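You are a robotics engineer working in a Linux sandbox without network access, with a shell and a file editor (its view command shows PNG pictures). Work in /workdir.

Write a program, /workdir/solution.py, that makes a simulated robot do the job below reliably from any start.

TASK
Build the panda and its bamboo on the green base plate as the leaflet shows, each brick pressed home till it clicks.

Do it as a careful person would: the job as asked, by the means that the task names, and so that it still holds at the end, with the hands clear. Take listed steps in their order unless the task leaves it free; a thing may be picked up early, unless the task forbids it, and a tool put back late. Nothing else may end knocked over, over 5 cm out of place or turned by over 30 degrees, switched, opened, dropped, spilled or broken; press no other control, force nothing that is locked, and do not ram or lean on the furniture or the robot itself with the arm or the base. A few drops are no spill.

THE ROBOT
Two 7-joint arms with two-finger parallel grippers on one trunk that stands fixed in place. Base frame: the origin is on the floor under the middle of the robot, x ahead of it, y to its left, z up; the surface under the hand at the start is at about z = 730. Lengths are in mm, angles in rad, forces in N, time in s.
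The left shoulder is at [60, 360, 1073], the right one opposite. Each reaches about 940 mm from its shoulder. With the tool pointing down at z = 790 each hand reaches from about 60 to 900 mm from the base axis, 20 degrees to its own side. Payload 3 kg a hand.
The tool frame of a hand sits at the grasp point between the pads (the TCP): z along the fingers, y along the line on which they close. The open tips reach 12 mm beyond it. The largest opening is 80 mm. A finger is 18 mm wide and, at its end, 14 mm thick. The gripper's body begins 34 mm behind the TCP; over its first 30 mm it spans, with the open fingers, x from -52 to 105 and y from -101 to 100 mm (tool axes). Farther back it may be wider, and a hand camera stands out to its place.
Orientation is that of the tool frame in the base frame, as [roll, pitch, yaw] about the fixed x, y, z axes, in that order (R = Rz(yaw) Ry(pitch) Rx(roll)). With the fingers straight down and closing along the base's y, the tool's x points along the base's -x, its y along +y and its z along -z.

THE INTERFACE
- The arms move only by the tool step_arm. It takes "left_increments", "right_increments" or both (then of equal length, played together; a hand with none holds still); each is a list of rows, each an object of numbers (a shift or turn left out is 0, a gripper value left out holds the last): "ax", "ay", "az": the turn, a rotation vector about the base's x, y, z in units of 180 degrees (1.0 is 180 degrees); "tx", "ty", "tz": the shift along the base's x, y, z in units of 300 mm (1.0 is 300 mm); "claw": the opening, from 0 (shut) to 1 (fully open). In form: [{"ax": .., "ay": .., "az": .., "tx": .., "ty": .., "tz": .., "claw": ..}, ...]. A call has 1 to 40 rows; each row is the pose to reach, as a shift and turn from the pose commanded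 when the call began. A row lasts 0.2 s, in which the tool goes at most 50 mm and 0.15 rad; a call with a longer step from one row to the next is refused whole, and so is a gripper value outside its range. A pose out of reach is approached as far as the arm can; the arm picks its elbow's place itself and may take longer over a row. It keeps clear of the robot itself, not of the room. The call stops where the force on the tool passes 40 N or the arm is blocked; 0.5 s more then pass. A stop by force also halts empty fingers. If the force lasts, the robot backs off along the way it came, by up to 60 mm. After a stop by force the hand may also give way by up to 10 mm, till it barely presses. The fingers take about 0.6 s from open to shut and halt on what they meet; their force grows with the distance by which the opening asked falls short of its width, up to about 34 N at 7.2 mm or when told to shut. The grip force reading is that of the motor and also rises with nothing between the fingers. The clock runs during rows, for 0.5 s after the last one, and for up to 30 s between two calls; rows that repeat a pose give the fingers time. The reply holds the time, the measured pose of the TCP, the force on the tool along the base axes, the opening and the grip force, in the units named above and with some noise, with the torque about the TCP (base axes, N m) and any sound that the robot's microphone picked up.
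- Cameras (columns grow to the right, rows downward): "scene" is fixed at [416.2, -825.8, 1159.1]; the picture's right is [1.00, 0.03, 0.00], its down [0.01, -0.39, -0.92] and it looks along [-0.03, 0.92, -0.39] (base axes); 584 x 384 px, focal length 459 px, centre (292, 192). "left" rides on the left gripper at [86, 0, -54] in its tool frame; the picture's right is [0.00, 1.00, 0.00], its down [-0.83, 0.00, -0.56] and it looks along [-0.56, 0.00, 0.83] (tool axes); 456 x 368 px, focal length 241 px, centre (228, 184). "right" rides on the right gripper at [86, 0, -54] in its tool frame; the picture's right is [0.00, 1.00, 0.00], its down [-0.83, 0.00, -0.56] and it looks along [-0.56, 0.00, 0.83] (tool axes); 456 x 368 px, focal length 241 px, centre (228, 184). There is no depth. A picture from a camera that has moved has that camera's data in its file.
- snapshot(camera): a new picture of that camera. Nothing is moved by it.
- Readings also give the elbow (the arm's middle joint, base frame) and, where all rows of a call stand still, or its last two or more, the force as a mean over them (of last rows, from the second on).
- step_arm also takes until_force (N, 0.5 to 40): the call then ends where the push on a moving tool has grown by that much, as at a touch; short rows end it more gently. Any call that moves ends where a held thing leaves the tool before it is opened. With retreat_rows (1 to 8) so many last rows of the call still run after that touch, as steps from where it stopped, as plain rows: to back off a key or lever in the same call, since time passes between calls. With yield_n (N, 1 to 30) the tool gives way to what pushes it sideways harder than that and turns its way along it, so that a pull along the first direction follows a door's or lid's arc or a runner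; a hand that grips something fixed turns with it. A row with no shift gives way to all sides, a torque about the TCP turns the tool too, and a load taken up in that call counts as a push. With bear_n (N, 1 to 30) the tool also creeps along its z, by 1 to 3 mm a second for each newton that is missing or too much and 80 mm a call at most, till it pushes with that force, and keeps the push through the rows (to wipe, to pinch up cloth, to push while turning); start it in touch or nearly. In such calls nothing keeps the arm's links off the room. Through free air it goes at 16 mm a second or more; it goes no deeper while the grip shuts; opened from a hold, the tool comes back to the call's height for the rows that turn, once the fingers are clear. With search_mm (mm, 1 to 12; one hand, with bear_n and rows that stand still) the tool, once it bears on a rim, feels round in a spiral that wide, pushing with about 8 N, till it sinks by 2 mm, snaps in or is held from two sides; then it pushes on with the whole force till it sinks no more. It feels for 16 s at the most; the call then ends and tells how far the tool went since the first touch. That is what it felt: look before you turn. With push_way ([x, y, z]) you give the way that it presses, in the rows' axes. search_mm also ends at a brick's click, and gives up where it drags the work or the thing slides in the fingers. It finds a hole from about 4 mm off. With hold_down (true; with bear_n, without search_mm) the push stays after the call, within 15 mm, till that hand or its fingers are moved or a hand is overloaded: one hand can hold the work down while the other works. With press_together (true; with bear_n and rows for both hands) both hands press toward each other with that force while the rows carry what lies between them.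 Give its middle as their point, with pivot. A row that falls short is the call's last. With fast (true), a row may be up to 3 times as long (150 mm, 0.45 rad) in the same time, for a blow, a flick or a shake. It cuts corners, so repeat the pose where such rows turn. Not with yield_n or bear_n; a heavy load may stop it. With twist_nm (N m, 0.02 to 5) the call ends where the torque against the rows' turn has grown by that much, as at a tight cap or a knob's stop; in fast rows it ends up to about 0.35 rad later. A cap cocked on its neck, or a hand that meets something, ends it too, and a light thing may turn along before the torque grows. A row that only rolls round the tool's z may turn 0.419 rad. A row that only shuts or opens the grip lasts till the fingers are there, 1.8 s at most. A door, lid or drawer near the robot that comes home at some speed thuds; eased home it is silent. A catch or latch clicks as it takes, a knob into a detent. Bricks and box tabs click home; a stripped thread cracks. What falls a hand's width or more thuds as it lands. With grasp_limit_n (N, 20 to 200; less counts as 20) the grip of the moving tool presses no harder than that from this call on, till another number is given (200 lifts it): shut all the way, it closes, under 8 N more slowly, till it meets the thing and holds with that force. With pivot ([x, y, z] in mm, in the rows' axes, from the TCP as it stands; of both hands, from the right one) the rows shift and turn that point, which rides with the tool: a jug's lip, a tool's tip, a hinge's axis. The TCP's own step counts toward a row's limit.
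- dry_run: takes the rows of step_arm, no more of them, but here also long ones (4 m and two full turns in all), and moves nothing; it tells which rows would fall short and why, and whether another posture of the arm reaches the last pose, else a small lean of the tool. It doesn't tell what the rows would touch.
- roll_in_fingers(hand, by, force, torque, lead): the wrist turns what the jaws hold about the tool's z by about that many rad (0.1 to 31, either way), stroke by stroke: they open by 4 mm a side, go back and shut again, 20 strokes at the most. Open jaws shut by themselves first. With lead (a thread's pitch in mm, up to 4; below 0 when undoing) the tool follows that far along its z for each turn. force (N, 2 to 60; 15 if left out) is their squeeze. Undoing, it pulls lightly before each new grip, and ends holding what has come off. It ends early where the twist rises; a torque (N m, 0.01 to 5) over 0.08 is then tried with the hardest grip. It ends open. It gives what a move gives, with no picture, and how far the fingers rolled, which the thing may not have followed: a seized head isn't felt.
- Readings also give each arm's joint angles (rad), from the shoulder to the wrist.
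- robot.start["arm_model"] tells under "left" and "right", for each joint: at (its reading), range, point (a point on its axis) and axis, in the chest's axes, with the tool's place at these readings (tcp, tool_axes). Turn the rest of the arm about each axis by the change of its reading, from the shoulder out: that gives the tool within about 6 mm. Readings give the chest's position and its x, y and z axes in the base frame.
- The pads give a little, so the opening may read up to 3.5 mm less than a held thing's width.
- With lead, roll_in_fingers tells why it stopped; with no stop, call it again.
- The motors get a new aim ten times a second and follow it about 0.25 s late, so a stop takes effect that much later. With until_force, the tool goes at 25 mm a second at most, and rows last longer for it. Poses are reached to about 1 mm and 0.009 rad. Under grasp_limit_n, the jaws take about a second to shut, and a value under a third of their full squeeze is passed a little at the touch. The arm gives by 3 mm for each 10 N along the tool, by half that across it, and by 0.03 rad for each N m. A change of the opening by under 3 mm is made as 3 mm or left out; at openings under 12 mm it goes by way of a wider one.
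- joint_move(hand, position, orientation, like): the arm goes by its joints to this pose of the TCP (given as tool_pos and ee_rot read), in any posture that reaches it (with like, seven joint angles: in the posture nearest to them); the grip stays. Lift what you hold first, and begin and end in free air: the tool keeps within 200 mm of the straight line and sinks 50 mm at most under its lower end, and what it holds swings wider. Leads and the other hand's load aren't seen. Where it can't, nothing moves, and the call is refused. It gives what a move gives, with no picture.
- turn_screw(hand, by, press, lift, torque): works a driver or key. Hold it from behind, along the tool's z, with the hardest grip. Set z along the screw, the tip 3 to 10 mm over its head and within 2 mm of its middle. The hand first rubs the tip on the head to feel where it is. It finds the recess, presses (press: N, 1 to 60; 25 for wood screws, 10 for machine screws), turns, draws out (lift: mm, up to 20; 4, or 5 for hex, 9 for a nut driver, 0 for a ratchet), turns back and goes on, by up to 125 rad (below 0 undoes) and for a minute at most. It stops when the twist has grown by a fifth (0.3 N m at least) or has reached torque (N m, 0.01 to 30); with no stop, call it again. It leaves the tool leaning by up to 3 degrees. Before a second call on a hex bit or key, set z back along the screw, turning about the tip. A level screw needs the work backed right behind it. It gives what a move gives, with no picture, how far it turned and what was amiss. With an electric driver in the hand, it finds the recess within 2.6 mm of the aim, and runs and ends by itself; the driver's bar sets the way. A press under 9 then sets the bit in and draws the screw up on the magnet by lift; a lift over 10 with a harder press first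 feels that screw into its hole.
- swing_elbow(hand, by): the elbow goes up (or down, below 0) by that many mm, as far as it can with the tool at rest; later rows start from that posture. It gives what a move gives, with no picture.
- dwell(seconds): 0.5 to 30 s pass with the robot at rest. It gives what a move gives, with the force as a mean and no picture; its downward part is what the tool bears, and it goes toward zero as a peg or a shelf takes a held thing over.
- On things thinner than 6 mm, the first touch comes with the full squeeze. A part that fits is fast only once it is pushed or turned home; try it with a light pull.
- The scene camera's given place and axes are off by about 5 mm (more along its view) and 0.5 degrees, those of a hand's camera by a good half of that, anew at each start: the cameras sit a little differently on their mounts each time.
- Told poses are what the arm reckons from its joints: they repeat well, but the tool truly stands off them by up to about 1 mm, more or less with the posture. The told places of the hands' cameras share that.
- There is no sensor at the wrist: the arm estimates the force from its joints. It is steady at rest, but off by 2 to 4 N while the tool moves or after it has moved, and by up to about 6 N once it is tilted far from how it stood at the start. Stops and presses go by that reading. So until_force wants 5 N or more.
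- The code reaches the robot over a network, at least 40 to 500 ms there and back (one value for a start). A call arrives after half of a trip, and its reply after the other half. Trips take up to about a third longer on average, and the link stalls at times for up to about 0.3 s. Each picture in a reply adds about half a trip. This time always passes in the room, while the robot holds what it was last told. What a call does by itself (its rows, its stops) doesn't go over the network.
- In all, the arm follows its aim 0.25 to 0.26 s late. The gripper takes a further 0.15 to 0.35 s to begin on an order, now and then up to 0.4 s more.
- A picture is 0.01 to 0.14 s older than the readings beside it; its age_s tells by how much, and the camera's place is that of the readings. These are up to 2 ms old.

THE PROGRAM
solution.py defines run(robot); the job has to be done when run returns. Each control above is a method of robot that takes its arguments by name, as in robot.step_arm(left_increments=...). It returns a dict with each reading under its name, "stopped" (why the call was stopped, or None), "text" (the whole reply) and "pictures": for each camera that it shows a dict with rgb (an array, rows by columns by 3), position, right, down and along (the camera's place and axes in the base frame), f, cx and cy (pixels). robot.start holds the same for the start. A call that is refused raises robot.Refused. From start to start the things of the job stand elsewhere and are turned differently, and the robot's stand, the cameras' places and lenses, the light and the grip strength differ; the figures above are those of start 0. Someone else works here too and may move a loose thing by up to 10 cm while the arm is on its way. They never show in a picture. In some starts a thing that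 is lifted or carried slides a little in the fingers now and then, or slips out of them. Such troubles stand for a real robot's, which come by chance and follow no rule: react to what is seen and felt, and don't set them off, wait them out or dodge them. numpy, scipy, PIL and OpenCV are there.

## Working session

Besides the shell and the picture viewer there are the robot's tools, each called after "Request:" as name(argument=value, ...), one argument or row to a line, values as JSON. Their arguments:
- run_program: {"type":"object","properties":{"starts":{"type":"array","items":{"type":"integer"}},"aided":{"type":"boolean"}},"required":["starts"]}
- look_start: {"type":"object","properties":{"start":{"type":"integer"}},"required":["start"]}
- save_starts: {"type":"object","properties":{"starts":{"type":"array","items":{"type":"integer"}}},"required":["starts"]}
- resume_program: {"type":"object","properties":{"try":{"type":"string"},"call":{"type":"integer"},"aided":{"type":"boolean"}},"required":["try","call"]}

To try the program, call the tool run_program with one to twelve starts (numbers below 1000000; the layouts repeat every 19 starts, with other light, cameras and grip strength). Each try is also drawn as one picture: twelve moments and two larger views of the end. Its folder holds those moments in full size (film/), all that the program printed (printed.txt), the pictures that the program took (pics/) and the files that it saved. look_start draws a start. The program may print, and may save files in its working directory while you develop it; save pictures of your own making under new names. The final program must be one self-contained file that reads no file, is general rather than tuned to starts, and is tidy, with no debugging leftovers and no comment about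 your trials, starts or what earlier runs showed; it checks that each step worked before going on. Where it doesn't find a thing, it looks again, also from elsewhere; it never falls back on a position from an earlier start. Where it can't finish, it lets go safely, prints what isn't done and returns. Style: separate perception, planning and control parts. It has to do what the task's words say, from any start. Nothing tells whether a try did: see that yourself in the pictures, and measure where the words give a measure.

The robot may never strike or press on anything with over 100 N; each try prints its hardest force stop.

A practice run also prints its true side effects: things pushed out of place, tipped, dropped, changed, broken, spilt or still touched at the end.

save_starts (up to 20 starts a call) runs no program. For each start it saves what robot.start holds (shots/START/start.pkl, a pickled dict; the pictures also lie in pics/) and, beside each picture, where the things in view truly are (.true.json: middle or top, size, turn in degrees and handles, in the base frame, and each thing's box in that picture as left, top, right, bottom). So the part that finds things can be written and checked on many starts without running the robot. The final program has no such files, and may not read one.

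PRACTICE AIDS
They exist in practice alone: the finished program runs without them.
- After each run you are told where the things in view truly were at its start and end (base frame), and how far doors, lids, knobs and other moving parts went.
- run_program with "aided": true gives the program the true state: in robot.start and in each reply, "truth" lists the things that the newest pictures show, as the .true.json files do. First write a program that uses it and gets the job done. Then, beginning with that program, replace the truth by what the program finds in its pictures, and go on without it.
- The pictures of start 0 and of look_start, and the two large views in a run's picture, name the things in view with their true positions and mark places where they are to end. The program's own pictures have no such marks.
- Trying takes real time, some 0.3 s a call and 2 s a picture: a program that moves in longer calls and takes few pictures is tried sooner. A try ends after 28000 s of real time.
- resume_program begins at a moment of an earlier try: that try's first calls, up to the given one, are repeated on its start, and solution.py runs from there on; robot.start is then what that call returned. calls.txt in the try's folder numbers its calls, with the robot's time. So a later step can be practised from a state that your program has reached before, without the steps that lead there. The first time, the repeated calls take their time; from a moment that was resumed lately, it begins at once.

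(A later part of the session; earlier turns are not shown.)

Request:
run_program(
  starts=[120,121,122,123,124,125,126,127,128,129,130,131],
)

```text
start 120: the program ran to its end; ended at 835 s after 546 calls; force stops 0; side effects: none; picture: runs/037_start120/film.png
truly, at the start (base frame, mm): green base plate middle [662.0, 30.0, 741.0], turned 179.0 degrees; white two-by-two brick middle [549.0, 480.0, 746.0], turned 20.0 degrees; black two-by-four brick middle [474.0, 181.0, 748.0], turned -79.0 degrees; black two-by-four brick middle [694.0, -87.0, 748.0], turned 75.0 degrees; white two-by-two building plate middle [650.0, 156.0, 741.0], turned 26.0 degrees; white two-by-two building plate middle [646.0, 295.0, 741.0], turned -5.0 degrees; white two-by-four brick middle [715.0, 453.0, 748.0], turned 9.0 degrees; black two-by-six brick middle [514.0, -188.0, 748.0], turned -145.0 degrees; white two-by-six brick middle [487.0, -292.0, 748.0], turned 81.0 degrees; white two-by-two brick middle [609.0, -331.0, 748.0], turned -23.0 degrees; black one-by-two brick middle [500.0, 404.0, 748.0], turned 110.0 degrees; black one-by-two brick middle [440.0, 479.0, 746.0], turned 121.0 degrees; white one-by-two brick middle [751.0, -235.0, 748.0], turned 155.0 degrees; white one-by-two brick middle [660.0, 361.0, 748.0], turned 147.0 degrees; white two-by-six brick middle [759.0, -333.0, 748.0], turned 103.0 degrees; black two-by-two brick middle [794.0, 104.0, 747.0], turned -8.0 degrees
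truly, at the end (base frame, mm): green base plate middle [652.0, 32.0, 741.0], turned 177.0 degrees; white two-by-two brick middle [683.0, 14.0, 831.0], turned -3.0 degrees; black two-by-four brick middle [652.0, 32.0, 754.0], turned -94.0 degrees; black two-by-four brick middle [716.0, 28.0, 754.0], turned 86.0 degrees; white two-by-two building plate middle [717.0, 44.0, 767.0], turned -4.0 degrees; white two-by-four brick middle [683.0, 14.0, 773.0], turned -4.0 degrees; black two-by-six brick middle [683.0, 14.0, 793.0], turned 177.0 degrees; white two-by-six brick middle [683.0, 14.0, 812.0], turned 177.0 degrees; white two-by-two brick middle [683.0, 14.0, 754.0], turned -4.0 degrees; black one-by-two brick middle [707.0, 13.0, 831.0], turned 87.0 degrees; black one-by-two brick middle [659.0, 16.0, 831.0], turned 86.0 degrees; white one-by-two brick middle [723.0, 12.0, 831.0], turned 87.0 degrees; white one-by-two brick middle [643.0, 17.0, 831.0], turned 86.0 degrees; white two-by-six brick middle [683.0, 14.0, 850.0], turned 176.0 degrees; black two-by-two brick middle [715.0, 12.0, 869.0], turned -3.0 degrees; black two-by-two brick middle [651.0, 16.0, 869.0], turned -94.0 degrees
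Setback: the brick slipped out of the fingers.
Setback: INJECTED loss at the seat.

start 121: the program ran to its end; ended at 1273 s after 630 calls; force stops 1, the hardest at 40 N; side effects: none; picture: runs/037_start121/film.png
truly, at the start (base frame, mm): green base plate middle [580.0, -132.0, 741.0], turned -90.0 degrees; white two-by-two brick middle [614.0, 393.0, 748.0], turned 158.0 degrees; black two-by-four brick middle [563.0, 131.0, 748.0], turned -143.0 degrees; black two-by-four brick middle [721.0, -132.0, 748.0], turned -118.0 degrees; white two-by-two building plate middle [669.0, -20.0, 741.0], turned -30.0 degrees; white two-by-two building plate middle [593.0, 267.0, 741.0], turned 55.0 degrees; white two-by-four brick middle [768.0, 356.0, 745.0], turned -140.0 degrees; black two-by-six brick middle [447.0, 69.0, 748.0], turned -50.0 degrees; white two-by-six brick middle [442.0, -367.0, 748.0], turned 125.0 degrees; white two-by-two brick middle [563.0, -318.0, 748.0], turned 120.0 degrees; black one-by-two brick middle [401.0, 339.0, 748.0], turned -12.0 degrees; black one-by-two brick middle [746.0, 136.0, 746.0], turned 142.0 degrees; white one-by-two brick middle [413.0, -22.0, 748.0], turned -13.0 degrees; white one-by-two brick middle [523.0, 442.0, 742.0], turned 8.0 degrees; white two-by-six brick middle [700.0, -402.0, 748.0], turned 175.0 degrees; black two-by-two brick middle [422.0, -230.0, 748.0], turned 158.0 degrees
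truly, at the end (base frame, mm): green base plate middle [570.0, -126.0, 741.0], turned -89.0 degrees; white two-by-two brick middle [555.0, -158.0, 831.0], turned 91.0 degrees; black two-by-four brick middle [570.0, -126.0, 754.0], turned -179.0 degrees; black two-by-four brick middle [572.0, -190.0, 754.0], turned 1.0 degrees; white two-by-two building plate middle [588.0, -189.0, 767.0], turned 1.0 degrees; white two-by-two building plate middle [586.0, -125.0, 767.0], turned 91.0 degrees; white two-by-four brick middle [555.0, -158.0, 773.0], turned 91.0 degrees; black two-by-six brick middle [555.0, -158.0, 793.0], turned -89.0 degrees; white two-by-six brick middle [555.0, -158.0, 812.0], turned 91.0 degrees; white two-by-two brick middle [555.0, -158.0, 754.0], turned 91.0 degrees; black one-by-two brick middle [555.0, -182.0, 831.0], turned 1.0 degrees; black one-by-two brick middle [554.0, -134.0, 831.0], turned -179.0 degrees; white one-by-two brick middle [556.0, -198.0, 831.0], turned 1.0 degrees; white one-by-two brick middle [554.0, -118.0, 831.0], turned 1.0 degrees; white two-by-six brick middle [555.0, -158.0, 850.0], turned -89.0 degrees; black two-by-two brick middle [555.0, -190.0, 869.0], turned -179.0 degrees
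Setback: INJECTED loss at the seat.
Setback: INJECTED loss at the seat.
Setback: INJECTED loss at the seat.
Setback: INJECTED loss at the seat.
Setback: INJECTED loss at the seat.

start 122: the program crashed; ended at 1128 s after 646 calls; force stops 2, the hardest at 40 N; side effects: panda is still touched; picture: runs/037_start122/film.png
truly, at the start (base frame, mm): green base plate middle [438.0, -213.0, 741.0], turned -176.0 degrees; white two-by-two brick middle [471.0, 218.0, 748.0], turned 134.0 degrees; black two-by-four brick middle [614.0, 103.0, 748.0], turned -120.0 degrees; black two-by-four brick middle [610.0, -273.0, 748.0], turned -29.0 degrees; white two-by-two building plate middle [583.0, 30.0, 741.0], turned -4.0 degrees; white two-by-two building plate middle [400.0, 318.0, 741.0], turned -154.0 degrees; white two-by-four brick middle [532.0, 377.0, 747.0], turned 144.0 degrees; black two-by-six brick middle [566.0, -179.0, 748.0], turned -76.0 degrees; white two-by-six brick middle [416.0, -435.0, 748.0], turned -1.0 degrees; white two-by-two brick middle [499.0, -459.0, 748.0], turned 81.0 degrees; black one-by-two brick middle [319.0, 203.0, 748.0], turned -126.0 degrees; black one-by-two brick middle [433.0, 109.0, 748.0], turned 172.0 degrees; white one-by-two brick middle [304.0, -248.0, 748.0], turned 11.0 degrees; white one-by-two brick middle [322.0, 345.0, 748.0], turned -167.0 degrees; white two-by-six brick middle [607.0, -437.0, 748.0], turned -55.0 degrees; black two-by-two brick middle [597.0, -17.0, 748.0], turned 97.0 degrees
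truly, at the end (base frame, mm): green base plate middle [428.0, -152.0, 783.0], turned -176.0 degrees; white two-by-two brick middle [391.0, -67.0, 756.0], turned -176.0 degrees; black two-by-four brick middle [428.0, -139.0, 782.0], turned 94.0 degrees; black two-by-four brick middle [364.0, -144.0, 782.0], turned -86.0 degrees; white two-by-two building plate middle [363.0, -129.0, 796.0], turned 4.0 degrees; white two-by-two building plate middle [427.0, -125.0, 796.0], turned -176.0 degrees; white two-by-four brick middle [394.0, -125.0, 763.0], turned 4.0 degrees; black two-by-six brick middle [393.0, -105.0, 761.0], turned -176.0 degrees; white two-by-six brick middle [389.0, -48.0, 754.0], turned 4.0 degrees; white two-by-two brick middle [396.0, -144.0, 766.0], turned -87.0 degrees; black one-by-two brick middle [415.0, -66.0, 756.0], turned 94.0 degrees; black one-by-two brick middle [367.0, -69.0, 756.0], turned 92.0 degrees; white one-by-two brick middle [431.0, -65.0, 756.0], turned -88.0 degrees; white one-by-two brick middle [351.0, -70.0, 756.0], turned -87.0 degrees; white two-by-six brick middle [392.0, -86.0, 759.0], turned 4.0 degrees; black two-by-two brick middle [356.0, -31.0, 752.0], turned -176.0 degrees
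Setback: INJECTED loss at the seat.
Setback: the brick slipped out of the fingers.
Setback: the right hand fell short of its aim.
Setback: INJECTED loss at the seat.
Setback: a finger met something on its way down.
Setback: a finger met something on its way down.
Setback: a finger met something on its way down.
Setback: a finger met something on its way down.
Setback: a finger met something on its way down.
too many setbacks

start 123: the program crashed; ended at 982 s after 553 calls; force stops 0; side effects: none; picture: runs/037_start123/film.png
truly, at the start (base frame, mm): green base plate middle [409.0, -72.0, 741.0], turned -105.0 degrees; white two-by-two brick middle [462.0, 490.0, 745.0], turned -105.0 degrees; black two-by-four brick middle [488.0, 196.0, 748.0], turned 129.0 degrees; black two-by-four brick middle [294.0, 2.0, 748.0], turned -179.0 degrees; white two-by-two building plate middle [561.0, 221.0, 741.0], turned 2.0 degrees; white two-by-two building plate middle [391.0, 487.0, 739.0], turned -140.0 degrees; white two-by-four brick middle [531.0, 432.0, 748.0], turned -153.0 degrees; black two-by-six brick middle [589.0, -52.0, 748.0], turned -69.0 degrees; white two-by-six brick middle [319.0, -244.0, 748.0], turned 76.0 degrees; white two-by-two brick middle [382.0, -334.0, 748.0], turned -159.0 degrees; black one-by-two brick middle [247.0, 447.0, 748.0], turned 122.0 degrees; black one-by-two brick middle [539.0, 132.0, 748.0], turned -161.0 degrees; white one-by-two brick middle [520.0, -141.0, 748.0], turned 37.0 degrees; white one-by-two brick middle [268.0, 379.0, 748.0], turned -120.0 degrees; white two-by-six brick middle [530.0, -295.0, 748.0], turned -94.0 degrees; black two-by-two brick middle [546.0, 88.0, 748.0],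 turned 5.0 degrees
truly, at the end (base frame, mm): green base plate middle [402.0, -71.0, 741.0], turned -106.0 degrees; white two-by-two brick middle [378.0, -97.0, 831.0], turned 164.0 degrees; black two-by-four brick middle [402.0, -71.0, 754.0], turned 164.0 degrees; black two-by-four brick middle [384.0, -132.0, 754.0], turned 164.0 degrees; white two-by-four brick middle [378.0, -97.0, 773.0], turned -106.0 degrees; black two-by-six brick middle [378.0, -97.0, 793.0], turned -106.0 degrees; white two-by-six brick middle [378.0, -97.0, 812.0], turned 74.0 degrees; white two-by-two brick middle [378.0, -97.0, 754.0], turned 164.0 degrees; black one-by-two brick middle [385.0, -74.0, 831.0], turned -16.0 degrees; black one-by-two brick middle [371.0, -120.0, 831.0], turned 164.0 degrees; white one-by-two brick middle [520.0, -141.0, 748.0], turned 37.0 degrees; white two-by-six brick middle [530.0, -295.0, 748.0], turned -94.0 degrees; black two-by-two brick middle [546.0, 88.0, 748.0], turned 5.0 degrees; green two-by-two brick middle [241.0, -76.0, 748.0], turned -138.0 degrees; green two-by-two brick middle [460.0, -348.0, 748.0], turned 10.0 degrees; blue work mat middle [410.0, 40.0, 733.0], turned -90.0 degrees
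Setback: INJECTED loss at the seat.
Setback: the brick slipped out of the fingers.
Setback: INJECTED loss at the seat.
seat takes too long

start 124: the program crashed; ended at 696 s after 379 calls; force stops 0; side effects: panda is still touched; picture: runs/037_start124/film.png
truly, at the start (base frame, mm): green base plate middle [480.0, -123.0, 741.0], turned 1.0 degrees; white two-by-two brick middle [522.0, 306.0, 748.0], turned 36.0 degrees; black two-by-four brick middle [535.0, 106.0, 748.0], turned 79.0 degrees; black two-by-four brick middle [686.0, -321.0, 748.0], turned -89.0 degrees; white two-by-two building plate middle [751.0, 139.0, 739.0], turned -109.0 degrees; white two-by-two building plate middle [607.0, 317.0, 741.0], turned -149.0 degrees; white two-by-four brick middle [732.0, 213.0, 748.0], turned -113.0 degrees; black two-by-six brick middle [528.0, -310.0, 748.0], turned -89.0 degrees; white two-by-six brick middle [473.0, -490.0, 748.0], turned -179.0 degrees; white two-by-two brick middle [569.0, -438.0, 748.0], turned 174.0 degrees; black one-by-two brick middle [552.0, 253.0, 748.0], turned -60.0 degrees; black one-by-two brick middle [385.0, 19.0, 748.0], turned 120.0 degrees; white one-by-two brick middle [722.0, -216.0, 748.0], turned -37.0 degrees; white one-by-two brick middle [406.0, 317.0, 748.0], turned 144.0 degrees; white two-by-six brick middle [723.0, -491.0, 748.0], turned 81.0 degrees; black two-by-two brick middle [649.0, -192.0, 748.0], turned -25.0 degrees
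truly, at the end (base frame, mm): green base plate middle [415.0, 382.0, 748.0], turned 67.0 degrees; white two-by-two brick middle [522.0, 306.0, 748.0], turned 36.0 degrees; black two-by-four brick middle [391.0, 325.0, 770.0], turned 158.0 degrees; black two-by-four brick middle [415.0, 383.0, 761.0], turned -22.0 degrees; white two-by-two building plate middle [406.0, 321.0, 784.0], turned -113.0 degrees; white two-by-two building plate middle [475.0, -5.0, 760.0], turned 167.0 degrees; white two-by-four brick middle [389.0, 363.0, 784.0], turned -113.0 degrees; black two-by-six brick middle [528.0, -310.0, 748.0], turned -89.0 degrees; white two-by-six brick middle [473.0, -490.0, 748.0], turned -179.0 degrees; black one-by-two brick middle [552.0, 253.0, 748.0], turned -60.0 degrees; black one-by-two brick middle [385.0, 19.0, 748.0], turned 120.0 degrees; white one-by-two brick middle [722.0, -216.0, 748.0], turned -37.0 degrees; white two-by-six brick middle [723.0, -491.0, 748.0], turned 81.0 degrees; black two-by-two brick middle [649.0, -192.0, 748.0], turned -25.0 degrees; black two-by-two brick middle [616.0, 207.0, 748.0], turned -70.0 degrees; green two-by-two brick middle [710.0, -83.0, 748.0], turned -134.0 degrees
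Setback: INJECTED loss at the seat.
Setback: INJECTED loss at the seat.
Setback: a white 2x2 plate isn't to be found.
Setback: the base plate isn't to be found.
seat takes too long

start 125: the program ran to its end; ended at 1499 s after 732 calls; force stops 0; side effects: none; picture: runs/037_start125/film.png
truly, at the start (base frame, mm): green base plate middle [405.0, 86.0, 741.0], turned 91.0 degrees; white two-by-two brick middle [258.0, 516.0, 748.0], turned 55.0 degrees; black two-by-four brick middle [571.0, 181.0, 748.0], turned -6.0 degrees; black two-by-four brick middle [556.0, -2.0, 748.0], turned -106.0 degrees; white two-by-two building plate middle [492.0, 209.0, 741.0], turned -112.0 degrees; white two-by-two building plate middle [428.0, 376.0, 741.0], turned -65.0 degrees; white two-by-four brick middle [524.0, 500.0, 748.0], turned -30.0 degrees; black two-by-six brick middle [432.0, -62.0, 748.0], turned -116.0 degrees; white two-by-six brick middle [361.0, -209.0, 748.0], turned 178.0 degrees; white two-by-two brick middle [445.0, -279.0, 748.0], turned 20.0 degrees; black one-by-two brick middle [258.0, 422.0, 748.0], turned -73.0 degrees; black one-by-two brick middle [296.0, 86.0, 748.0], turned -14.0 degrees; white one-by-two brick middle [293.0, 201.0, 748.0], turned -137.0 degrees; white one-by-two brick middle [240.0, 383.0, 748.0], turned 180.0 degrees; white two-by-six brick middle [539.0, -243.0, 748.0], turned 157.0 degrees; black two-by-two brick middle [601.0, 75.0, 746.0], turned -56.0 degrees
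truly, at the end (base frame, mm): green base plate middle [396.0, 92.0, 741.0], turned 91.0 degrees; white two-by-two brick middle [381.0, 60.0, 831.0], turned 91.0 degrees; black two-by-four brick middle [396.0, 92.0, 754.0], turned 1.0 degrees; black two-by-four brick middle [397.0, 28.0, 754.0], turned 1.0 degrees; white two-by-two building plate middle [413.0, 28.0, 767.0], turned -89.0 degrees; white two-by-two building plate middle [412.0, 92.0, 767.0], turned -89.0 degrees; white two-by-four brick middle [380.0, 60.0, 773.0], turned -89.0 degrees; black two-by-six brick middle [380.0, 60.0, 793.0], turned -89.0 degrees; white two-by-six brick middle [381.0, 60.0, 812.0], turned 91.0 degrees; white two-by-two brick middle [380.0, 60.0, 754.0], turned 1.0 degrees; white one-by-two brick middle [380.0, 100.0, 831.0], turned -179.0 degrees; white two-by-six brick middle [381.0, 60.0, 850.0], turned 91.0 degrees; black two-by-two brick middle [380.0, 92.0, 869.0], turned -88.0 degrees; black two-by-two brick middle [382.0, 28.0, 869.0], turned -88.0 degrees; green two-by-two brick middle [410.0, 156.0, 793.0], turned -179.0 degrees; yellow two-by-two brick middle [410.0, 156.0, 773.0], turned -179.0 degrees
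Setback: INJECTED loss at the seat.
Setback: INJECTED loss at the seat.
Setback: INJECTED loss at the seat.
Setback: INJECTED loss at the seat.
Setback: INJECTED loss at the seat.

start 126: the program ran to its end; ended at 1186 s after 640 calls; force stops 0; side effects: none; picture: runs/037_start126/film.png
truly, at the start (base frame, mm): green base plate middle [471.0, -137.0, 741.0], turned -167.0 degrees; white two-by-two brick middle [449.0, 375.0, 747.0], turned 48.0 degrees; black two-by-four brick middle [650.0, -69.0, 748.0], turned -88.0 degrees; black two-by-four brick middle [727.0, -223.0, 748.0], turned -1.0 degrees; white two-by-two building plate middle [709.0, 169.0, 741.0], turned -13.0 degrees; white two-by-two building plate middle [541.0, 376.0, 740.0], turned -100.0 degrees; white two-by-four brick middle [694.0, 270.0, 748.0], turned 132.0 degrees; black two-by-six brick middle [448.0, 4.0, 748.0], turned 97.0 degrees; white two-by-six brick middle [512.0, -301.0, 748.0], turned -63.0 degrees; white two-by-two brick middle [496.0, -437.0, 748.0], turned -88.0 degrees; black one-by-two brick middle [569.0, 194.0, 748.0], turned -11.0 degrees; black one-by-two brick middle [737.0, 115.0, 748.0], turned 125.0 degrees; white one-by-two brick middle [397.0, 106.0, 748.0], turned 173.0 degrees; white one-by-two brick middle [392.0, 262.0, 748.0], turned -57.0 degrees; white two-by-six brick middle [670.0, -459.0, 748.0], turned -119.0 degrees; black two-by-two brick middle [411.0, -249.0, 748.0], turned 36.0 degrees
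truly, at the end (base frame, mm): green base plate middle [464.0, -133.0, 741.0], turned -165.0 degrees; black two-by-four brick middle [403.0, -150.0, 754.0], turned -75.0 degrees; black two-by-four brick middle [464.0, -133.0, 754.0], turned -75.0 degrees; white two-by-two building plate middle [407.0, -165.0, 767.0], turned 15.0 degrees; white two-by-two building plate middle [469.0, -149.0, 767.0], turned -165.0 degrees; black two-by-six brick middle [429.0, -126.0, 793.0], turned -165.0 degrees; white two-by-six brick middle [429.0, -126.0, 812.0], turned 15.0 degrees; white one-by-two brick middle [391.0, -136.0, 831.0], turned 105.0 degrees; white two-by-six brick middle [429.0, -126.0, 850.0], turned -165.0 degrees; black two-by-two brick middle [398.0, -134.0, 869.0], turned 105.0 degrees; black two-by-two brick middle [460.0, -117.0, 869.0], turned 15.0 degrees; green two-by-two brick middle [530.0, -132.0, 793.0], turned 16.0 degrees; yellow two-by-two brick middle [530.0, -132.0, 773.0], turned 105.0 degrees; green two-by-two brick middle [530.0, -132.0, 754.0], turned 15.0 degrees; yellow sock middle [605.0, 494.0, 755.0], its own corners (two of the hem, then the upper outer ends) [[627.0, 522.0, 737.0], [598.0, 446.0, 738.0], [611.0, 447.0, 746.0], [549.0, 469.0, 752.0]], the middle of its top edge [602.0, 520.0, 762.0], 31% lying open; yellow sock middle [611.0, 571.0, 753.0], its own corners (two of the hem, then the upper outer ends) [[681.0, 575.0, 740.0], [587.0, 601.0, 756.0], [593.0, 564.0, 736.0], [588.0, 524.0, 738.0]], the middle of its top edge [644.0, 562.0, 767.0], 32% lying open
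Setback: INJECTED loss at the seat.
Setback: INJECTED loss at the seat.
Setback: INJECTED loss at the seat.
Setback: INJECTED loss at the seat.

start 127: the program crashed; ended at 1125 s after 578 calls; force stops 1, the hardest at 40 N; side effects: none; picture: runs/037_start127/film.png
truly, at the start (base frame, mm): green base plate middle [515.0, 146.0, 741.0], turned 70.0 degrees; white two-by-two brick middle [599.0, 518.0, 746.0], turned 123.0 degrees; black two-by-four brick middle [729.0, 262.0, 748.0], turned -27.0 degrees; black two-by-four brick middle [678.0, 26.0, 748.0], turned 134.0 degrees; white two-by-two building plate middle [640.0, 306.0, 741.0], turned 18.0 degrees; white two-by-two building plate middle [614.0, 444.0, 741.0], turned 26.0 degrees; white two-by-four brick middle [744.0, 497.0, 748.0], turned 0.0 degrees; black two-by-six brick middle [704.0, 112.0, 748.0], turned 4.0 degrees; white two-by-six brick middle [523.0, -306.0, 748.0], turned 85.0 degrees; white two-by-two brick middle [439.0, -266.0, 748.0], turned 165.0 degrees; black one-by-two brick middle [521.0, 456.0, 748.0], turned -142.0 degrees; black one-by-two brick middle [595.0, 288.0, 748.0], turned -106.0 degrees; white one-by-two brick middle [380.0, 86.0, 747.0], turned 145.0 degrees; white one-by-two brick middle [478.0, 348.0, 748.0], turned -176.0 degrees; white two-by-six brick middle [690.0, -267.0, 748.0], turned 2.0 degrees; black two-by-two brick middle [655.0, 195.0, 748.0], turned -153.0 degrees
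truly, at the end (base frame, mm): green base plate middle [508.0, 147.0, 741.0], turned 70.0 degrees; white two-by-two brick middle [482.0, 123.0, 831.0], turned 160.0 degrees; black two-by-four brick middle [508.0, 147.0, 754.0], turned -20.0 degrees; black two-by-four brick middle [486.0, 87.0, 754.0], turned 160.0 degrees; white two-by-two building plate middle [501.0, 81.0, 767.0], turned -20.0 degrees; white two-by-two building plate middle [523.0, 142.0, 767.0], turned 70.0 degrees; white two-by-four brick middle [482.0, 123.0, 773.0], turned -110.0 degrees; black two-by-six brick middle [482.0, 123.0, 792.0], turned -110.0 degrees; white two-by-six brick middle [523.0, -306.0, 748.0], turned 85.0 degrees; white two-by-two brick middle [482.0, 123.0, 754.0], turned -110.0 degrees; black one-by-two brick middle [490.0, 145.0, 831.0], turned 160.0 degrees; black one-by-two brick middle [474.0, 100.0, 831.0], turned 160.0 degrees; white one-by-two brick middle [469.0, 85.0, 831.0], turned 160.0 degrees; white one-by-two brick middle [496.0, 160.0, 831.0], turned 160.0 degrees; white two-by-six brick middle [482.0, 123.0, 812.0], turned 70.0 degrees; black two-by-two brick middle [655.0, 195.0, 748.0], turned -153.0 degrees
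Setback: INJECTED loss at the seat.
Setback: INJECTED loss at the seat.
Setback: INJECTED loss at the seat.
seat takes too long

start 128: the program crashed; ended at 1257 s after 587 calls; force stops 1, the hardest at 40 N; side effects: none; picture: runs/037_start128/film.png
truly, at the start (base frame, mm): green base plate middle [600.0, -48.0, 741.0], turned -80.0 degrees; white two-by-two brick middle [622.0, 428.0, 746.0], turned 111.0 degrees; black two-by-four brick middle [485.0, 157.0, 748.0], turned 123.0 degrees; black two-by-four brick middle [740.0, 133.0, 748.0], turned 33.0 degrees; white two-by-two building plate middle [607.0, 166.0, 741.0], turned -36.0 degrees; white two-by-two building plate middle [629.0, 273.0, 741.0], turned 152.0 degrees; white two-by-four brick middle [763.0, 274.0, 748.0], turned 66.0 degrees; black two-by-six brick middle [747.0, -88.0, 748.0], turned 125.0 degrees; white two-by-six brick middle [484.0, -363.0, 748.0], turned 101.0 degrees; white two-by-two brick middle [592.0, -401.0, 748.0], turned 109.0 degrees; black one-by-two brick middle [483.0, 269.0, 748.0], turned -173.0 degrees; black one-by-two brick middle [449.0, -121.0, 748.0], turned -30.0 degrees; white one-by-two brick middle [562.0, 110.0, 748.0], turned 2.0 degrees; white one-by-two brick middle [473.0, 472.0, 742.0], turned 98.0 degrees; white two-by-six brick middle [720.0, -355.0, 748.0], turned 114.0 degrees; black two-by-two brick middle [753.0, 28.0, 748.0], turned 167.0 degrees
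truly, at the end (base frame, mm): green base plate middle [591.0, -41.0, 741.0], turned -80.0 degrees; white two-by-two brick middle [581.0, -75.0, 831.0], turned 10.0 degrees; black two-by-four brick middle [591.0, -41.0, 754.0], turned 10.0 degrees; black two-by-four brick middle [603.0, -104.0, 754.0], turned 10.0 degrees; white two-by-two building plate middle [619.0, -101.0, 767.0], turned 11.0 degrees; white two-by-two building plate middle [607.0, -38.0, 767.0], turned -170.0 degrees; white two-by-four brick middle [581.0, -75.0, 773.0], turned 100.0 degrees; black two-by-six brick middle [581.0, -75.0, 793.0], turned 100.0 degrees; white two-by-six brick middle [484.0, -363.0, 748.0], turned 101.0 degrees; white two-by-two brick middle [581.0, -75.0, 754.0], turned 100.0 degrees; black one-by-two brick middle [577.0, -52.0, 831.0], turned -170.0 degrees; black one-by-two brick middle [586.0, -99.0, 831.0], turned 10.0 degrees; white one-by-two brick middle [589.0, -115.0, 831.0], turned 11.0 degrees; white one-by-two brick middle [478.0, -22.0, 748.0], turned 100.0 degrees; white two-by-six brick middle [581.0, -75.0, 812.0], turned 100.0 degrees; black two-by-two brick middle [753.0, 28.0, 748.0], turned 167.0 degrees
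Setback: INJECTED loss at the seat.
Setback: INJECTED loss at the seat.
Setback: INJECTED loss at the seat.
seat takes too long

start 129: the program crashed; ended at 992 s after 453 calls; force stops 0; side effects: panda is still touched; picture: runs/037_start129/film.png
truly, at the start (base frame, mm): green base plate middle [417.0, 97.0, 741.0], turned -116.0 degrees; white two-by-two brick middle [354.0, 363.0, 748.0], turned -106.0 degrees; black two-by-four brick middle [503.0, -99.0, 748.0], turned 101.0 degrees; black two-by-four brick middle [617.0, -167.0, 748.0], turned -27.0 degrees; white two-by-two building plate middle [690.0, 44.0, 741.0], turned 10.0 degrees; white two-by-two building plate middle [481.0, 406.0, 741.0], turned -88.0 degrees; white two-by-four brick middle [683.0, 293.0, 748.0], turned -130.0 degrees; black two-by-six brick middle [397.0, -95.0, 748.0], turned -161.0 degrees; white two-by-six brick middle [371.0, -273.0, 748.0], turned 101.0 degrees; white two-by-two brick middle [555.0, -270.0, 748.0], turned 127.0 degrees; black one-by-two brick middle [444.0, 347.0, 748.0], turned 103.0 degrees; black one-by-two brick middle [642.0, 228.0, 748.0], turned -174.0 degrees; white one-by-two brick middle [679.0, -151.0, 748.0], turned -78.0 degrees; white one-by-two brick middle [355.0, 435.0, 742.0], turned 148.0 degrees; white two-by-six brick middle [631.0, -359.0, 748.0], turned 78.0 degrees; black two-by-two brick middle [563.0, 76.0, 748.0], turned 105.0 degrees
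truly, at the end (base frame, mm): green base plate middle [412.0, 105.0, 741.0], turned -116.0 degrees; white two-by-two brick middle [383.0, 83.0, 754.0], turned -116.0 degrees; black two-by-four brick middle [384.0, 47.0, 754.0], turned -26.0 degrees; black two-by-four brick middle [412.0, 105.0, 754.0], turned -26.0 degrees; white two-by-two building plate middle [398.0, 40.0, 767.0], turned -26.0 degrees; white two-by-two building plate middle [426.0, 97.0, 767.0], turned 154.0 degrees; white two-by-four brick middle [383.0, 83.0, 773.0], turned -116.0 degrees; white one-by-two brick middle [459.0, -23.0, 768.0], turned -79.0 degrees; white two-by-six brick middle [631.0, -359.0, 748.0], turned 78.0 degrees; black two-by-two brick middle [563.0, 76.0, 748.0], turned 105.0 degrees; black two-by-two brick middle [546.0, 296.0, 748.0], turned 85.0 degrees; green two-by-two brick middle [672.0, -99.0, 748.0], turned -10.0 degrees; green two-by-two brick middle [407.0, -389.0, 748.0], turned -71.0 degrees; blue work mat middle [512.0, -19.0, 733.0], turned -91.0 degrees; panda leaflet middle [843.0, -29.0, 863.0], turned -89.0 degrees
Setback: INJECTED loss at the seat.
Setback: the brick slipped out of the fingers.
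Setback: INJECTED loss at the seat.
seat takes too long

start 130: the program ran to its end; ended at 1180 s after 712 calls; force stops 0; side effects: none; picture: runs/037_start130/film.png
truly, at the start (base frame, mm): green base plate middle [505.0, 87.0, 741.0], turned 91.0 degrees; white two-by-two brick middle [572.0, 517.0, 748.0], turned -6.0 degrees; black two-by-four brick middle [514.0, 232.0, 748.0], turned 79.0 degrees; black two-by-four brick middle [375.0, 74.0, 748.0], turned 152.0 degrees; white two-by-two building plate middle [679.0, 133.0, 741.0], turned -179.0 degrees; white two-by-two building plate middle [476.0, 408.0, 741.0], turned -6.0 degrees; white two-by-four brick middle [675.0, 503.0, 748.0], turned -93.0 degrees; black two-by-six brick middle [607.0, 121.0, 748.0], turned 72.0 degrees; white two-by-six brick middle [385.0, -255.0, 748.0], turned -167.0 degrees; white two-by-two brick middle [556.0, -223.0, 748.0], turned 163.0 degrees; black one-by-two brick middle [407.0, 504.0, 748.0], turned 25.0 degrees; black one-by-two brick middle [663.0, 257.0, 748.0], turned -166.0 degrees; white one-by-two brick middle [324.0, 10.0, 746.0], turned 42.0 degrees; white one-by-two brick middle [524.0, 381.0, 748.0], turned 34.0 degrees; white two-by-six brick middle [644.0, -227.0, 748.0], turned 122.0 degrees; black two-by-two brick middle [587.0, -102.0, 748.0], turned -163.0 degrees
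truly, at the end (base frame, mm): green base plate middle [494.0, 92.0, 741.0], turned 90.0 degrees; black two-by-four brick middle [493.0, 28.0, 754.0], turned 180.0 degrees; white two-by-two building plate middle [509.0, 28.0, 767.0], turned 180.0 degrees; white two-by-two building plate middle [510.0, 92.0, 767.0], turned 0.0 degrees; white two-by-four brick middle [478.0, 60.0, 773.0], turned -90.0 degrees; black two-by-six brick middle [477.0, 60.0, 792.0], turned 90.0 degrees; white two-by-six brick middle [477.0, 60.0, 850.0], turned -90.0 degrees; white two-by-six brick middle [477.0, 60.0, 812.0], turned 90.0 degrees; black two-by-two brick middle [477.0, 28.0, 869.0], turned 90.0 degrees; black two-by-two brick middle [477.0, 92.0, 869.0], turned -90.0 degrees; green two-by-two brick middle [510.0, 156.0, 754.0], turned 90.0 degrees; yellow two-by-two brick middle [510.0, 156.0, 773.0], turned -90.0 degrees; green two-by-two brick middle [510.0, 156.0, 793.0], turned -91.0 degrees; yellow sock middle [555.0, 644.0, 755.0], its own corners (two of the hem, then the upper outer ends) [[576.0, 673.0, 737.0], [547.0, 596.0, 738.0], [561.0, 597.0, 746.0], [499.0, 619.0, 752.0]], the middle of its top edge [552.0, 671.0, 762.0], 31% lying open; blue sock tray middle [560.0, 675.0, 750.0], turned 90.0 degrees; yellow sock middle [561.0, 722.0, 753.0], its own corners (two of the hem, then the upper outer ends) [[630.0, 725.0, 740.0], [537.0, 751.0, 756.0], [543.0, 715.0, 736.0], [538.0, 674.0, 738.0]], the middle of its top edge [594.0, 712.0, 767.0], 32% lying open
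Setback: the brick slipped out of the fingers.
Setback: the brick slipped out of the fingers.
Setback: INJECTED loss at the seat.
Setback: INJECTED loss at the seat.
Setback: INJECTED loss at the seat.
Setback: INJECTED loss at the seat.

start 131: the program crashed; ended at 966 s after 441 calls; force stops 0; side effects: none; picture: runs/037_start131/film.png
truly, at the start (base frame, mm): green base plate middle [573.0, 140.0, 741.0], turned 43.0 degrees; white two-by-two brick middle [609.0, 544.0, 742.0], turned 71.0 degrees; black two-by-four brick middle [648.0, 324.0, 748.0], turned 13.0 degrees; black two-by-four brick middle [610.0, -90.0, 748.0], turned 25.0 degrees; white two-by-two building plate middle [402.0, 291.0, 741.0], turned 104.0 degrees; white two-by-two building plate middle [445.0, 559.0, 735.0], turned -56.0 degrees; white two-by-four brick middle [739.0, 416.0, 748.0], turned -151.0 degrees; black two-by-six brick middle [514.0, -131.0, 748.0], turned -95.0 degrees; white two-by-six brick middle [430.0, -194.0, 748.0], turned 149.0 degrees; white two-by-two brick middle [467.0, -282.0, 748.0], turned -36.0 degrees; black one-by-two brick middle [499.0, 470.0, 748.0], turned -117.0 degrees; black one-by-two brick middle [703.0, 141.0, 748.0], turned -25.0 degrees; white one-by-two brick middle [666.0, 18.0, 748.0], turned -113.0 degrees; white one-by-two brick middle [481.0, 352.0, 748.0], turned 28.0 degrees; white two-by-six brick middle [648.0, -275.0, 748.0], turned 80.0 degrees; black two-by-two brick middle [437.0, -22.0, 748.0], turned -146.0 degrees
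truly, at the end (base frame, mm): green base plate middle [568.0, 146.0, 741.0], turned 43.0 degrees; white two-by-two brick middle [602.0, 156.0, 754.0], turned 43.0 degrees; black two-by-four brick middle [615.0, 190.0, 754.0], turned 133.0 degrees; black two-by-four brick middle [568.0, 146.0, 754.0], turned -47.0 degrees; white two-by-two building plate middle [604.0, 201.0, 767.0], turned 133.0 degrees; white two-by-two building plate middle [557.0, 158.0, 767.0], turned -137.0 degrees; white two-by-four brick middle [602.0, 156.0, 773.0], turned -137.0 degrees; black two-by-six brick middle [602.0, 156.0, 793.0], turned -137.0 degrees; white two-by-six brick middle [602.0, 156.0, 812.0], turned -137.0 degrees; white two-by-two brick middle [602.0, 156.0, 831.0], turned 43.0 degrees; black one-by-two brick middle [619.0, 173.0, 831.0], turned -47.0 degrees; black one-by-two brick middle [496.0, 13.0, 748.0], turned -37.0 degrees; white one-by-two brick middle [666.0, 18.0, 748.0], turned -113.0 degrees; white one-by-two brick middle [481.0, 352.0, 748.0], turned 28.0 degrees; white two-by-six brick middle [648.0, -275.0, 748.0], turned 80.0 degrees; black two-by-two brick middle [437.0, -22.0, 748.0], turned -146.0 degrees
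Setback: INJECTED loss at the seat.
Setback: the brick slipped out of the fingers.
Setback: a finger met something on its way down.
Setback: INJECTED loss at the seat.
seat takes too long
```

```bash
cd /workdir; grep -c CLUNG runs/037_*/log.txt | tr '\n' ' '; echo; grep -h "CLUNG" runs/037_*/log.txt; ./st 037 | cut -c1-330
```

```text
runs/037_start120/log.txt:0 runs/037_start121/log.txt:0 runs/037_start122/log.txt:0 runs/037_start123/log.txt:0 runs/037_start124/log.txt:0 runs/037_start125/log.txt:0 runs/037_start126/log.txt:0 runs/037_start127/log.txt:0 runs/037_start128/log.txt:0 runs/037_start129/log.txt:0 runs/037_start130/log.txt:0 runs/037_start131/log.txt:0 
037_start120
 3 W2x4 L !brick slipped out of the EXT L CLICK p(0.2 -0.1 0.4) 64s
 7 W2x6 L p(-1.4 -0.3 3.3) r3 r2.8 r2.5 r1.6 slid(-0.3 -0.2 -14.7) HANGT p(0.6 0.6 2.4) CLICK k[7]0.1 39s
12 W1x2 L POP slid(0 -1.5 0) p(-0.3 -0.2 0.2) CLICK k[12]-0.1 LEAN[0 0] k[12]0.0 CLICK k[11]0.1 60s
16 G2x2 L p(-0.8 0.3 3.7) HANGF p(-2.1 0.4 4.7) HANGF CLICK p(0.9 0.1 1) 32s
18 G2x2 R slid(-0.4 -1.6 0) CLICK p(0.6 0.4 0.2) !CTED loss at the seat EXT R-reloc LEAN[0.1 -0] 67s
19 E2x2
037_start121
 0 W2x2 R CLICK p(-0.2 -0.3 -0.3) !CTED loss at the seat EXF EXT R-reloc 118s
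 6 B2x6 L CLICK p(0.9 0.9 0.3) !CTED loss at the seat EXT R-reloc 84s
13 W2x6 R p(-0.5 0.1 3.8) r2.8 r1.9 r1.6 r0.5 !CTED loss at the seat EXT R-reloc CLICK k[13]0.2 113s
15 B2x2 L-reloc down L CLICK p(0.1 -0.3 0.3) !CTED loss at the seat POP EXT R-reloc CLICK k[15]-0.1 112s
17 O2x2 L slid(-0.4 -1.7 0.1) p(-0.1 0.1 3.9) HANGF p(-1.4 -0.3 4.8) HANGF p(1 -0.4 4.1) HANGF p(-1 0.6 4.9) HANGF p(-0.6 -1.6 4.5) HANGF p(-2.5 0.4 4.6) HANGF p(1.7 -0.3 4.3) HANGF down L CLICK p(-0.3 -0.2 0.1) !CTED loss at the seat EXT L-reloc POP, CLICK 190s
18 G2x2 R CLICK p(0.3 0.1 0.4) LEAN[0.2 -0.1] 38s
19 E2x2
037_start122
 4 W2x2p L CLICK p(0.4 0.1 -0) !CTED loss at the seat EXT R-reloc 131s
 7 W2x6 R !brick slipped out of the EXT R p(-0.1 -0.2 2.4) r1.9 r0.1 slid(-0.4 -1.4 -24.9) CLICK k[7]0.5 81s
10 B1x2 R slid(-0.1 -2.1 0) LEAN[-0.8 -0] p(-0.6 -0 4.2) HANGT p(0.1 -0.3 3.1) CLICK k[10]0.0 35s
11 W1x2 R !right hand fell short of L L CLICK p(-0 0.1 -0.4) 46s
13 W2x6 R-reloc down R p(-0.9 0 3.1) r-1.3 slid(0.5 -4.3 21.5) HANGT p(-0.2 -3.9 1.8) CLICK k[13]0.2 56s
14 B2x2 R CLICK p(-0.1 -0.4 -0) !CTED loss at the seat EXF EXF EXF EXF SEARCH SEARCH EXT R-reloc !nger met something on it EXT R-reloc POP !nger met something on it EXT R-reloc !nger met something on it EXT R-reloc !nger met something on it EXT R-reloc !nger met something on it EXT R-reloc !nger met something on it
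037_start123
 4 W2x2p L CLICK p(1.3 0.1 -0.4) !CTED loss at the seat SEARCH SEARCH EXT R-reloc 121s
 6 B2x6 L !brick slipped out of the EXT L CLICK p(0 0.4 -0.1) 60s
10 B1x2 L CLICK p(-0.3 0.4 -0.6) !CTED loss at the seat EXT EXF EXF EXT EXF EXF EXT EXF EXF EXF EXT EXF EXF EXT
037_start124
 2 B2x4 R CLICK p(-0.3 -0.3 0.5) !CTED loss at the seat EXT R-reloc 89s
 4 W2x2p L-reloc down L slid(-0.2 -2.3 0.1) p(0.3 0.5 0.9) !CTED loss at the seat SEARCH SEARCH EXF SEARCH EXF !ite 2x2 plate isn't to b L-reloc down L slid(-0.2 -1.7 0.1) SEARCH SEARCH SEARCH SEARCH SEARCH SEARCH SEARCH SEARCH SEARCH SEARCH SEARCH !base plate isn't to be f down L SEARCH SEARCH SEARCH SEARCH
037_start125
 5 W2x2p L slid(-0.1 -1.7 0) p(1.3 1 4.5) HANGF p(-0.1 0.7 4.4) !CTED loss at the seat EXT L-reloc slid(-0.6 1.5 0.2) HANGF down L slid(-0.2 -1.7 0) p(0.1 -0.3 0.5) CLICK k[5]-0.1 274s
 6 B2x6 L CLICK p(0.6 0.1 0.1) !CTED loss at the seat EXT L-reloc 78s
16 G2x2 L p(-1.3 -1.1 4.5) !CTED loss at the seat EXT L-reloc HANGF down L CLICK p(-0.6 0.4 0.3) 129s
17 O2x2 L p(-1.6 0.9 4.1) !CTED loss at the seat EXT L-reloc slid(0.7 -0.3 33.9) HANGF down L CLICK p(-0.1 0 0.2) 132s
18 G2x2 R-reloc down L p(-1.1 -0.2 4.1) !CTED loss at the seat EXT L-reloc HANGF down L p(-1.7 0 3.7) HANGF p(-2.2 0.4 4.2) HANGF p(0 0.1 3.9) HANGF p(-1.1 0.9 3.9) HANGF CLICK p(-0.3 -0.4 -0.1) LEAN[0 0] 212s
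19 E2x2
037_start126
 4 W2x2p L CLICK p(0.8 0.4 -0.2) !CTED loss at the seat EXT R-reloc 140s
 5 W2x2p L-reloc down L p(0.4 -0 0.4) !CTED loss at the seat EXT R-reloc CLICK k[5]0.2 198s
10 B1x2 L LEAN[-0.8 0.1] CLICK p(-0.3 0.2 0.3) 24s
11 W1x2 L NONE EXT L CLICK p(0.1 0.4 -0.2) 55s
17 O2x2 R p(-0.4 -0.4 4.8) !CTED loss at the seat EXT R-reloc HANGF down R p(-0.4 1 4) HANGF p(-1 0 4.4) HANGF CLICK p(0.1 -0 0.7) 145s
18 G2x2 R CLICK p(1.3 0.1 0.8) !CTED loss at the seat EXT R-reloc LEAN[-0.1 0] 80s
19 E2x2
037_start127
 0 W2x2 SHUTIN R-reloc down R CLICK p(0 0 0.1) 56s
 5 W2x2p L p(-0 -0 4) HANGF CLICK p(-0.2 0.2 -0.3) !CTED loss at the seat EXT L-reloc 156s
 7 W2x6 R slid(-0.7 -0.1 -0.3) p(0 0.5 0.8) !CTED loss at the seat EXT L-reloc CLICK k[7]-0.1 87s
10 B1x2 L LEAN[-0.8 -0.1] CLICK p(-0.3 0.5 -0.3) 20s
12 W1x2 L p(-1 0.1 4.3) HANGF CLICK p(-1.5 0.4 -0.2) !CTED loss at the seat EXT EXF EXT EXF EXT EXF EXT EXT
037_start128
 2 B2x4 L NONE EXT L CLICK p(0.8 0.5 0.4) 60s
 6 B2x6 R CLICK p(0.3 -0.3 0.2) !CTED loss at the seat SEARCH EXT R-reloc 71s
 7 W2x6 R p(-0.4 0.8 5) r5 r4.8 r4.7 r4.5 HANGF p(-1.8 -0.5 4.8) r4.7 r4.6 r4.5 r4.6 HANGF p(1.7 -0.5 2.6) r2.1 r1.3 r1.1 CLICK k[7]0.0 65s
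 8 W2x2 L-reloc down L p(-0.5 -0.2 3.8) HANGF p(-2.2 0.1 4.2) HANGF p(0.6 0.1 4) HANGF CLICK p(-0.1 0.9 -0.4) 73s
10 B1x2 L slid(0 -1.4 0) p(-0.7 0.5 0.3) !CTED loss at the seat EXT EXT EXF EXT L-reloc CLICK k[10]-0.3 230s
11 W1x2 L slid(-0.2 -1.4 0) CLICK p(0.4 0.6 0.2) !CTED loss at the seat EXT L-reloc down L-reloc down L-reloc down L-reloc down L-reloc down L-reloc down L-reloc down L-reloc down L-reloc
037_start129
 5 W2x2p L slid(-0.2 -1.9 0.1) p(0.2 0.2 0.9) !CTED loss at the seat EXT L-reloc CLICK k[5]0.1 125s
 8 W2x2 R p(0.3 -0.3 3.6) HANGF p(-0.8 0.2 4.3) HANGF CLICK p(0.3 0.3 0.1) 40s
 9 B1x2 L !brick slipped out of the EXT L slid(0 -1.6 -0) p(-0.2 -0.3 0.6) slid(15.4 0.2 -0) CLICK k[9]-0.2 76s
10 B1x2 L LEAN[-0.9 -0] p(-0.1 -0.7 4.2) HANGF LEAN[-0.8 -0] CLICK p(-1.7 0.1 0.1) 27s
11 W1x2 L CLICK p(-0.3 0.3 0.8) !CTED loss at the seat EXT L-reloc down L-reloc down L-reloc down L-reloc down L-reloc down L-reloc down L-reloc down L-reloc
037_start130
 0 W2x2 SHUTIN R-reloc down R !brick slipped out of the EXT R CLICK p(0.2 0.5 -0.1) 88s
 2 B2x4 R !brick slipped out of the SEARCH SEARCH EXT L-reloc down L p(-0.3 -1.1 3.5) r2 r0.3 CLICK k[2]0.2 97s
 4 W2x2p L p(-0.3 0.1 4.1) HANGF p(-0.9 0.7 3.6) HANGF p(1.3 0.4 0.4) CLICK k[4]0.4 78s
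10 B1x2 L slid(-0.1 -1.5 0) LEAN[0.7 0] CLICK p(-0.4 -0.2 0.6) 22s
13 W2x6 L p(0.4 0.2 4) r2.7 r2.4 r2 r1.4 !CTED loss at the seat SEARCH SEARCH EXF EXF EXF EXT R-reloc CLICK k[13]-0.1 167s
14 B2x2 R p(0.2 -0.3 4.1) HANGF p(-1.2 0.3 4.3) HANGF p(1.6 -0.1 4) HANGF p(-0.4 1.6 4) !CTED loss at the seat EXT R-reloc HANGF down R p(-0.5 0.3 3.7) HANGF CLICK p(-0.7 -0.2 0.1) 135s
15 B2x2 L LEAN[0.8 -0.1] CLICK p(0.2 -0.1 0.3) !CTED loss at the seat SEARCH EXT L-reloc 63s
17 O2x2 L p(0.1 0.1 4.5) !CTED loss at the seat SEARCH SEARCH EXT L-reloc slid(1.9 -0.1 45.6) HANGF down L CLICK p(0.7 0 0.1) 119s
18 G2x2 L CLICK p(0.6 0.1 0.5) LEAN[-0 0] 23s
19 E2x2
037_start131
 0 W2x2 SHUTIN L-reloc down L slid(-2.1 0.6 -0.1) p(-0.5 0.1 3.3) HANGF CLICK p(-1 0.2 -0.6) 74s
 4 W2x2p L slid(-2.6 -3.7 0) down L p(-1.2 -0.2 -0.7) CLICK k[4]0.1 94s
 8 W2x2 L slid(-1.9 -0.1 0.1) CLICK p(-1.1 -0.2 0.1) !CTED loss at the seat EXT L-reloc 88s
 9 B1x2 R !brick slipped out of the EXF EXT L-reloc !nger met something on it EXF EXT L CLICK p(0.2 -0.2 0) !CTED loss at the seat EXT EXT L-reloc down EXT
```

```bash
cd /workdir; for s in 123:10 127:12; do ./lg 037_start${s%:*} ${s#*:} 99 190 | grep -v "stray fit.*None\|build None\|unreachable" | awk '/INJECTED/{p=1} p' | awk '!/stray fit/ || /\(.(0\.[6-9]|1\.)/' | head -24; echo; done
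```

```text
 559.9 SETBACK INJECTED loss at the seat
 567.7 #51 build 0.55 [-0.9 0.3 0.3 -0.4 0.5 -1.2]
 567.7 strays black 1x2 [51, 52] near [386.1 -71.3 736 ] 230 [372.6 -74.7 825.8] [412 -61 866] [309.4 -87.5 751.4]
 581.1 strays black 1x2 [53, 54, 55] near [372.6 -74.7 825.8] 80 [383 -74.4 835.2] [426 -74 788]
 581.1 stray fit black 1x2 [383 -74.4 835.2] ('1.03', array([384.5, -73.9, 829.1]), 'z', array([0., -0., 10]))
 581.1 EXAMINE True False
 598.0 #56 build 0.58 [-0.1 0.1 0.4 -0.1 -0.2 -0.1]
 598.0 strays black 1x2 [56, 57] near [402.5 -71 736 ] 230 [399 -97 764] [444.4 -78.4 840.8]
 611.4 strays black 1x2 [58, 59, 60] near [399 -97 764] 80 [393 -98.5 753 ]
 611.4 EXAMINE False False
 627.3 strays black 1x2 [61, 62, 63] near [444.4 -78.4 840.8] 80 [391 -99 750]
 627.3 EXAMINE False False
 643.2 strays black 1x2 [64, 65, 66] near [402.3 -70.8 766 ] 80 [392.7 -98.3 755.9] [349.6 -91.6 792.8] [370 -136 830]
 643.2 stray fit black 1x2 [349.6 -91.6 792.8] ('0.43', array([351.4, -90.5, 777 ]), 'z', array([1.6, 9.8, -1.1]))
 643.2 stray fit black 1x2 [447.5 -59.3 758.3] ('0.44', array([449.4, -68.3, 761.3]), 'z', array([1.3, -2.5, 9.6]))
 643.2 stray fit black 1x2 [416.9 -50.1 758.3] ('0.42', array([441.6, -64.9, 760 ]), 'z', array([0.8, -3.7, 9.3]))
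 643.2 stray fit black 1x2 [374.1 -137.5 835.1] ('0.91', array([370.6, -120.9, 829.2]), 'z', array([0.5, 1.1, 9.9]))
 643.2 EXAMINE True True
 680.4 #67 build 0.58 [0.3 0.1 0.4 0.3 0.1 -0.8]
 680.4 strays black 1x2 [67, 68] near [402.3 -70.8 736 ] 230 [391.8 -99.5 753.6] [437.2 -80.8 828.8]
 693.7 strays black 1x2 [69, 70, 71] near [391.8 -99.5 753.6] 80 [398 -98 762.7] [358 -97 762.5]
 693.7 EXAMINE False False
 712.2 strays black 1x2 [72, 73, 74] near [437.2 -80.8 828.8] 80 [390 -98 748]
 712.2 EXAMINE False False

 704.7 SETBACK INJECTED loss at the seat
 714.5 #62 build 0.59 [-1.7 -0.4 -0.1 0 1.9 8.5]
 714.5 strays white 1x2 [62, 63] near [497 163 735.7] 230
 728.9 strays white 1x2 [64, 65, 66] near [506.7 147.2 765.7] 80 [490.4 159.6 839.3] [532 170 799.7] [452.8 126.8 805.7]
 728.9 stray fit white 1x2 [490.4 159.6 839.3] ('0.91', array([495.3, 159.8, 828.6]), 'z', array([-0.2, -0.4, 10 ]))
 728.9 stray fit white 1x2 [532 170 799.7] ('0.43', array([510.9, 173.2, 812.6]), 'z', array([1.6, 5.4, -8.3]))
 728.9 stray fit white 1x2 [466.4 153.3 758 ] ('0.31', array([456.7, 152.5, 759.2]), 'z', array([0.9, 0.2, 10 ]))
 728.9 stray fit white 1x2 [501.9 157.5 834.8] ('0.91', array([495.1, 159.6, 828.5]), 'z', array([-0 , -0.3, 10 ]))
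 728.9 EXAMINE True True
 766.7 #67 build 0.62 [0.7 -0.9 0.1 -0.1 2.5 1.6]
 766.7 strays white 1x2 [67, 68] near [506.7 147.2 735.7] 230
 781.2 strays white 1x2 [69, 70, 71] near [507.5 146.3 765.7] 80 [454 120 803.7]
 781.2 stray fit white 1x2 [523.2 166.2 758 ] ('0.30', array([529.8, 161.4, 764.9]), 'z', array([0.9, -3.7, 9.2]))
 781.2 stray fit white 1x2 [486.3 111.4 854 ] ('0.34', array([490.9, 116.7, 848.4]), 'z', array([1.6, -3.2, 9.3]))
 781.2 EXAMINE False True
 835.5 #75 build 0.56 [0.4 1.6 0.1 0.3 -0.3 1.2]
 835.5 stock 6 of 7 B2x2(655 194 735 q2.3) G2x2(485 -181 735 q2.3) W2x6(523 -305 735 q2.3) G2x2(533 -16 735 q2.2) B2x2(394 568 729 q2.3) O2x2(470 539 729 q2.2)
 835.5 strays white 1x2 [72, 73, 74, 75, 76, 77, 78, 79] near [506.7 147.2 735.7] 1200 [511 155 831.2]
 852.0 strays white 1x2 [80, 81, 82] near [511 155 831.2] 80 [498.7 162.9 839.5] [460 128 829.7]
 852.0 stray fit white 1x2 [498.7 162.9 839.5] ('0.96', array([495.5, 159.6, 829 ]), 'z', array([-0.2, -0.4, 10 ]))
 852.0 EXAMINE True False
 875.0 #83 build 0.61 [-0.3 -1.5 0.3 0.2 1.6 -2.4]
 875.0 strays white 1x2 [83, 84] near [507.9 147.9 735.7] 230
 889.5 strays white 1x2 [85, 86, 87] near [507.6 146.4 765.7] 80 [454 122 808.7]
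```

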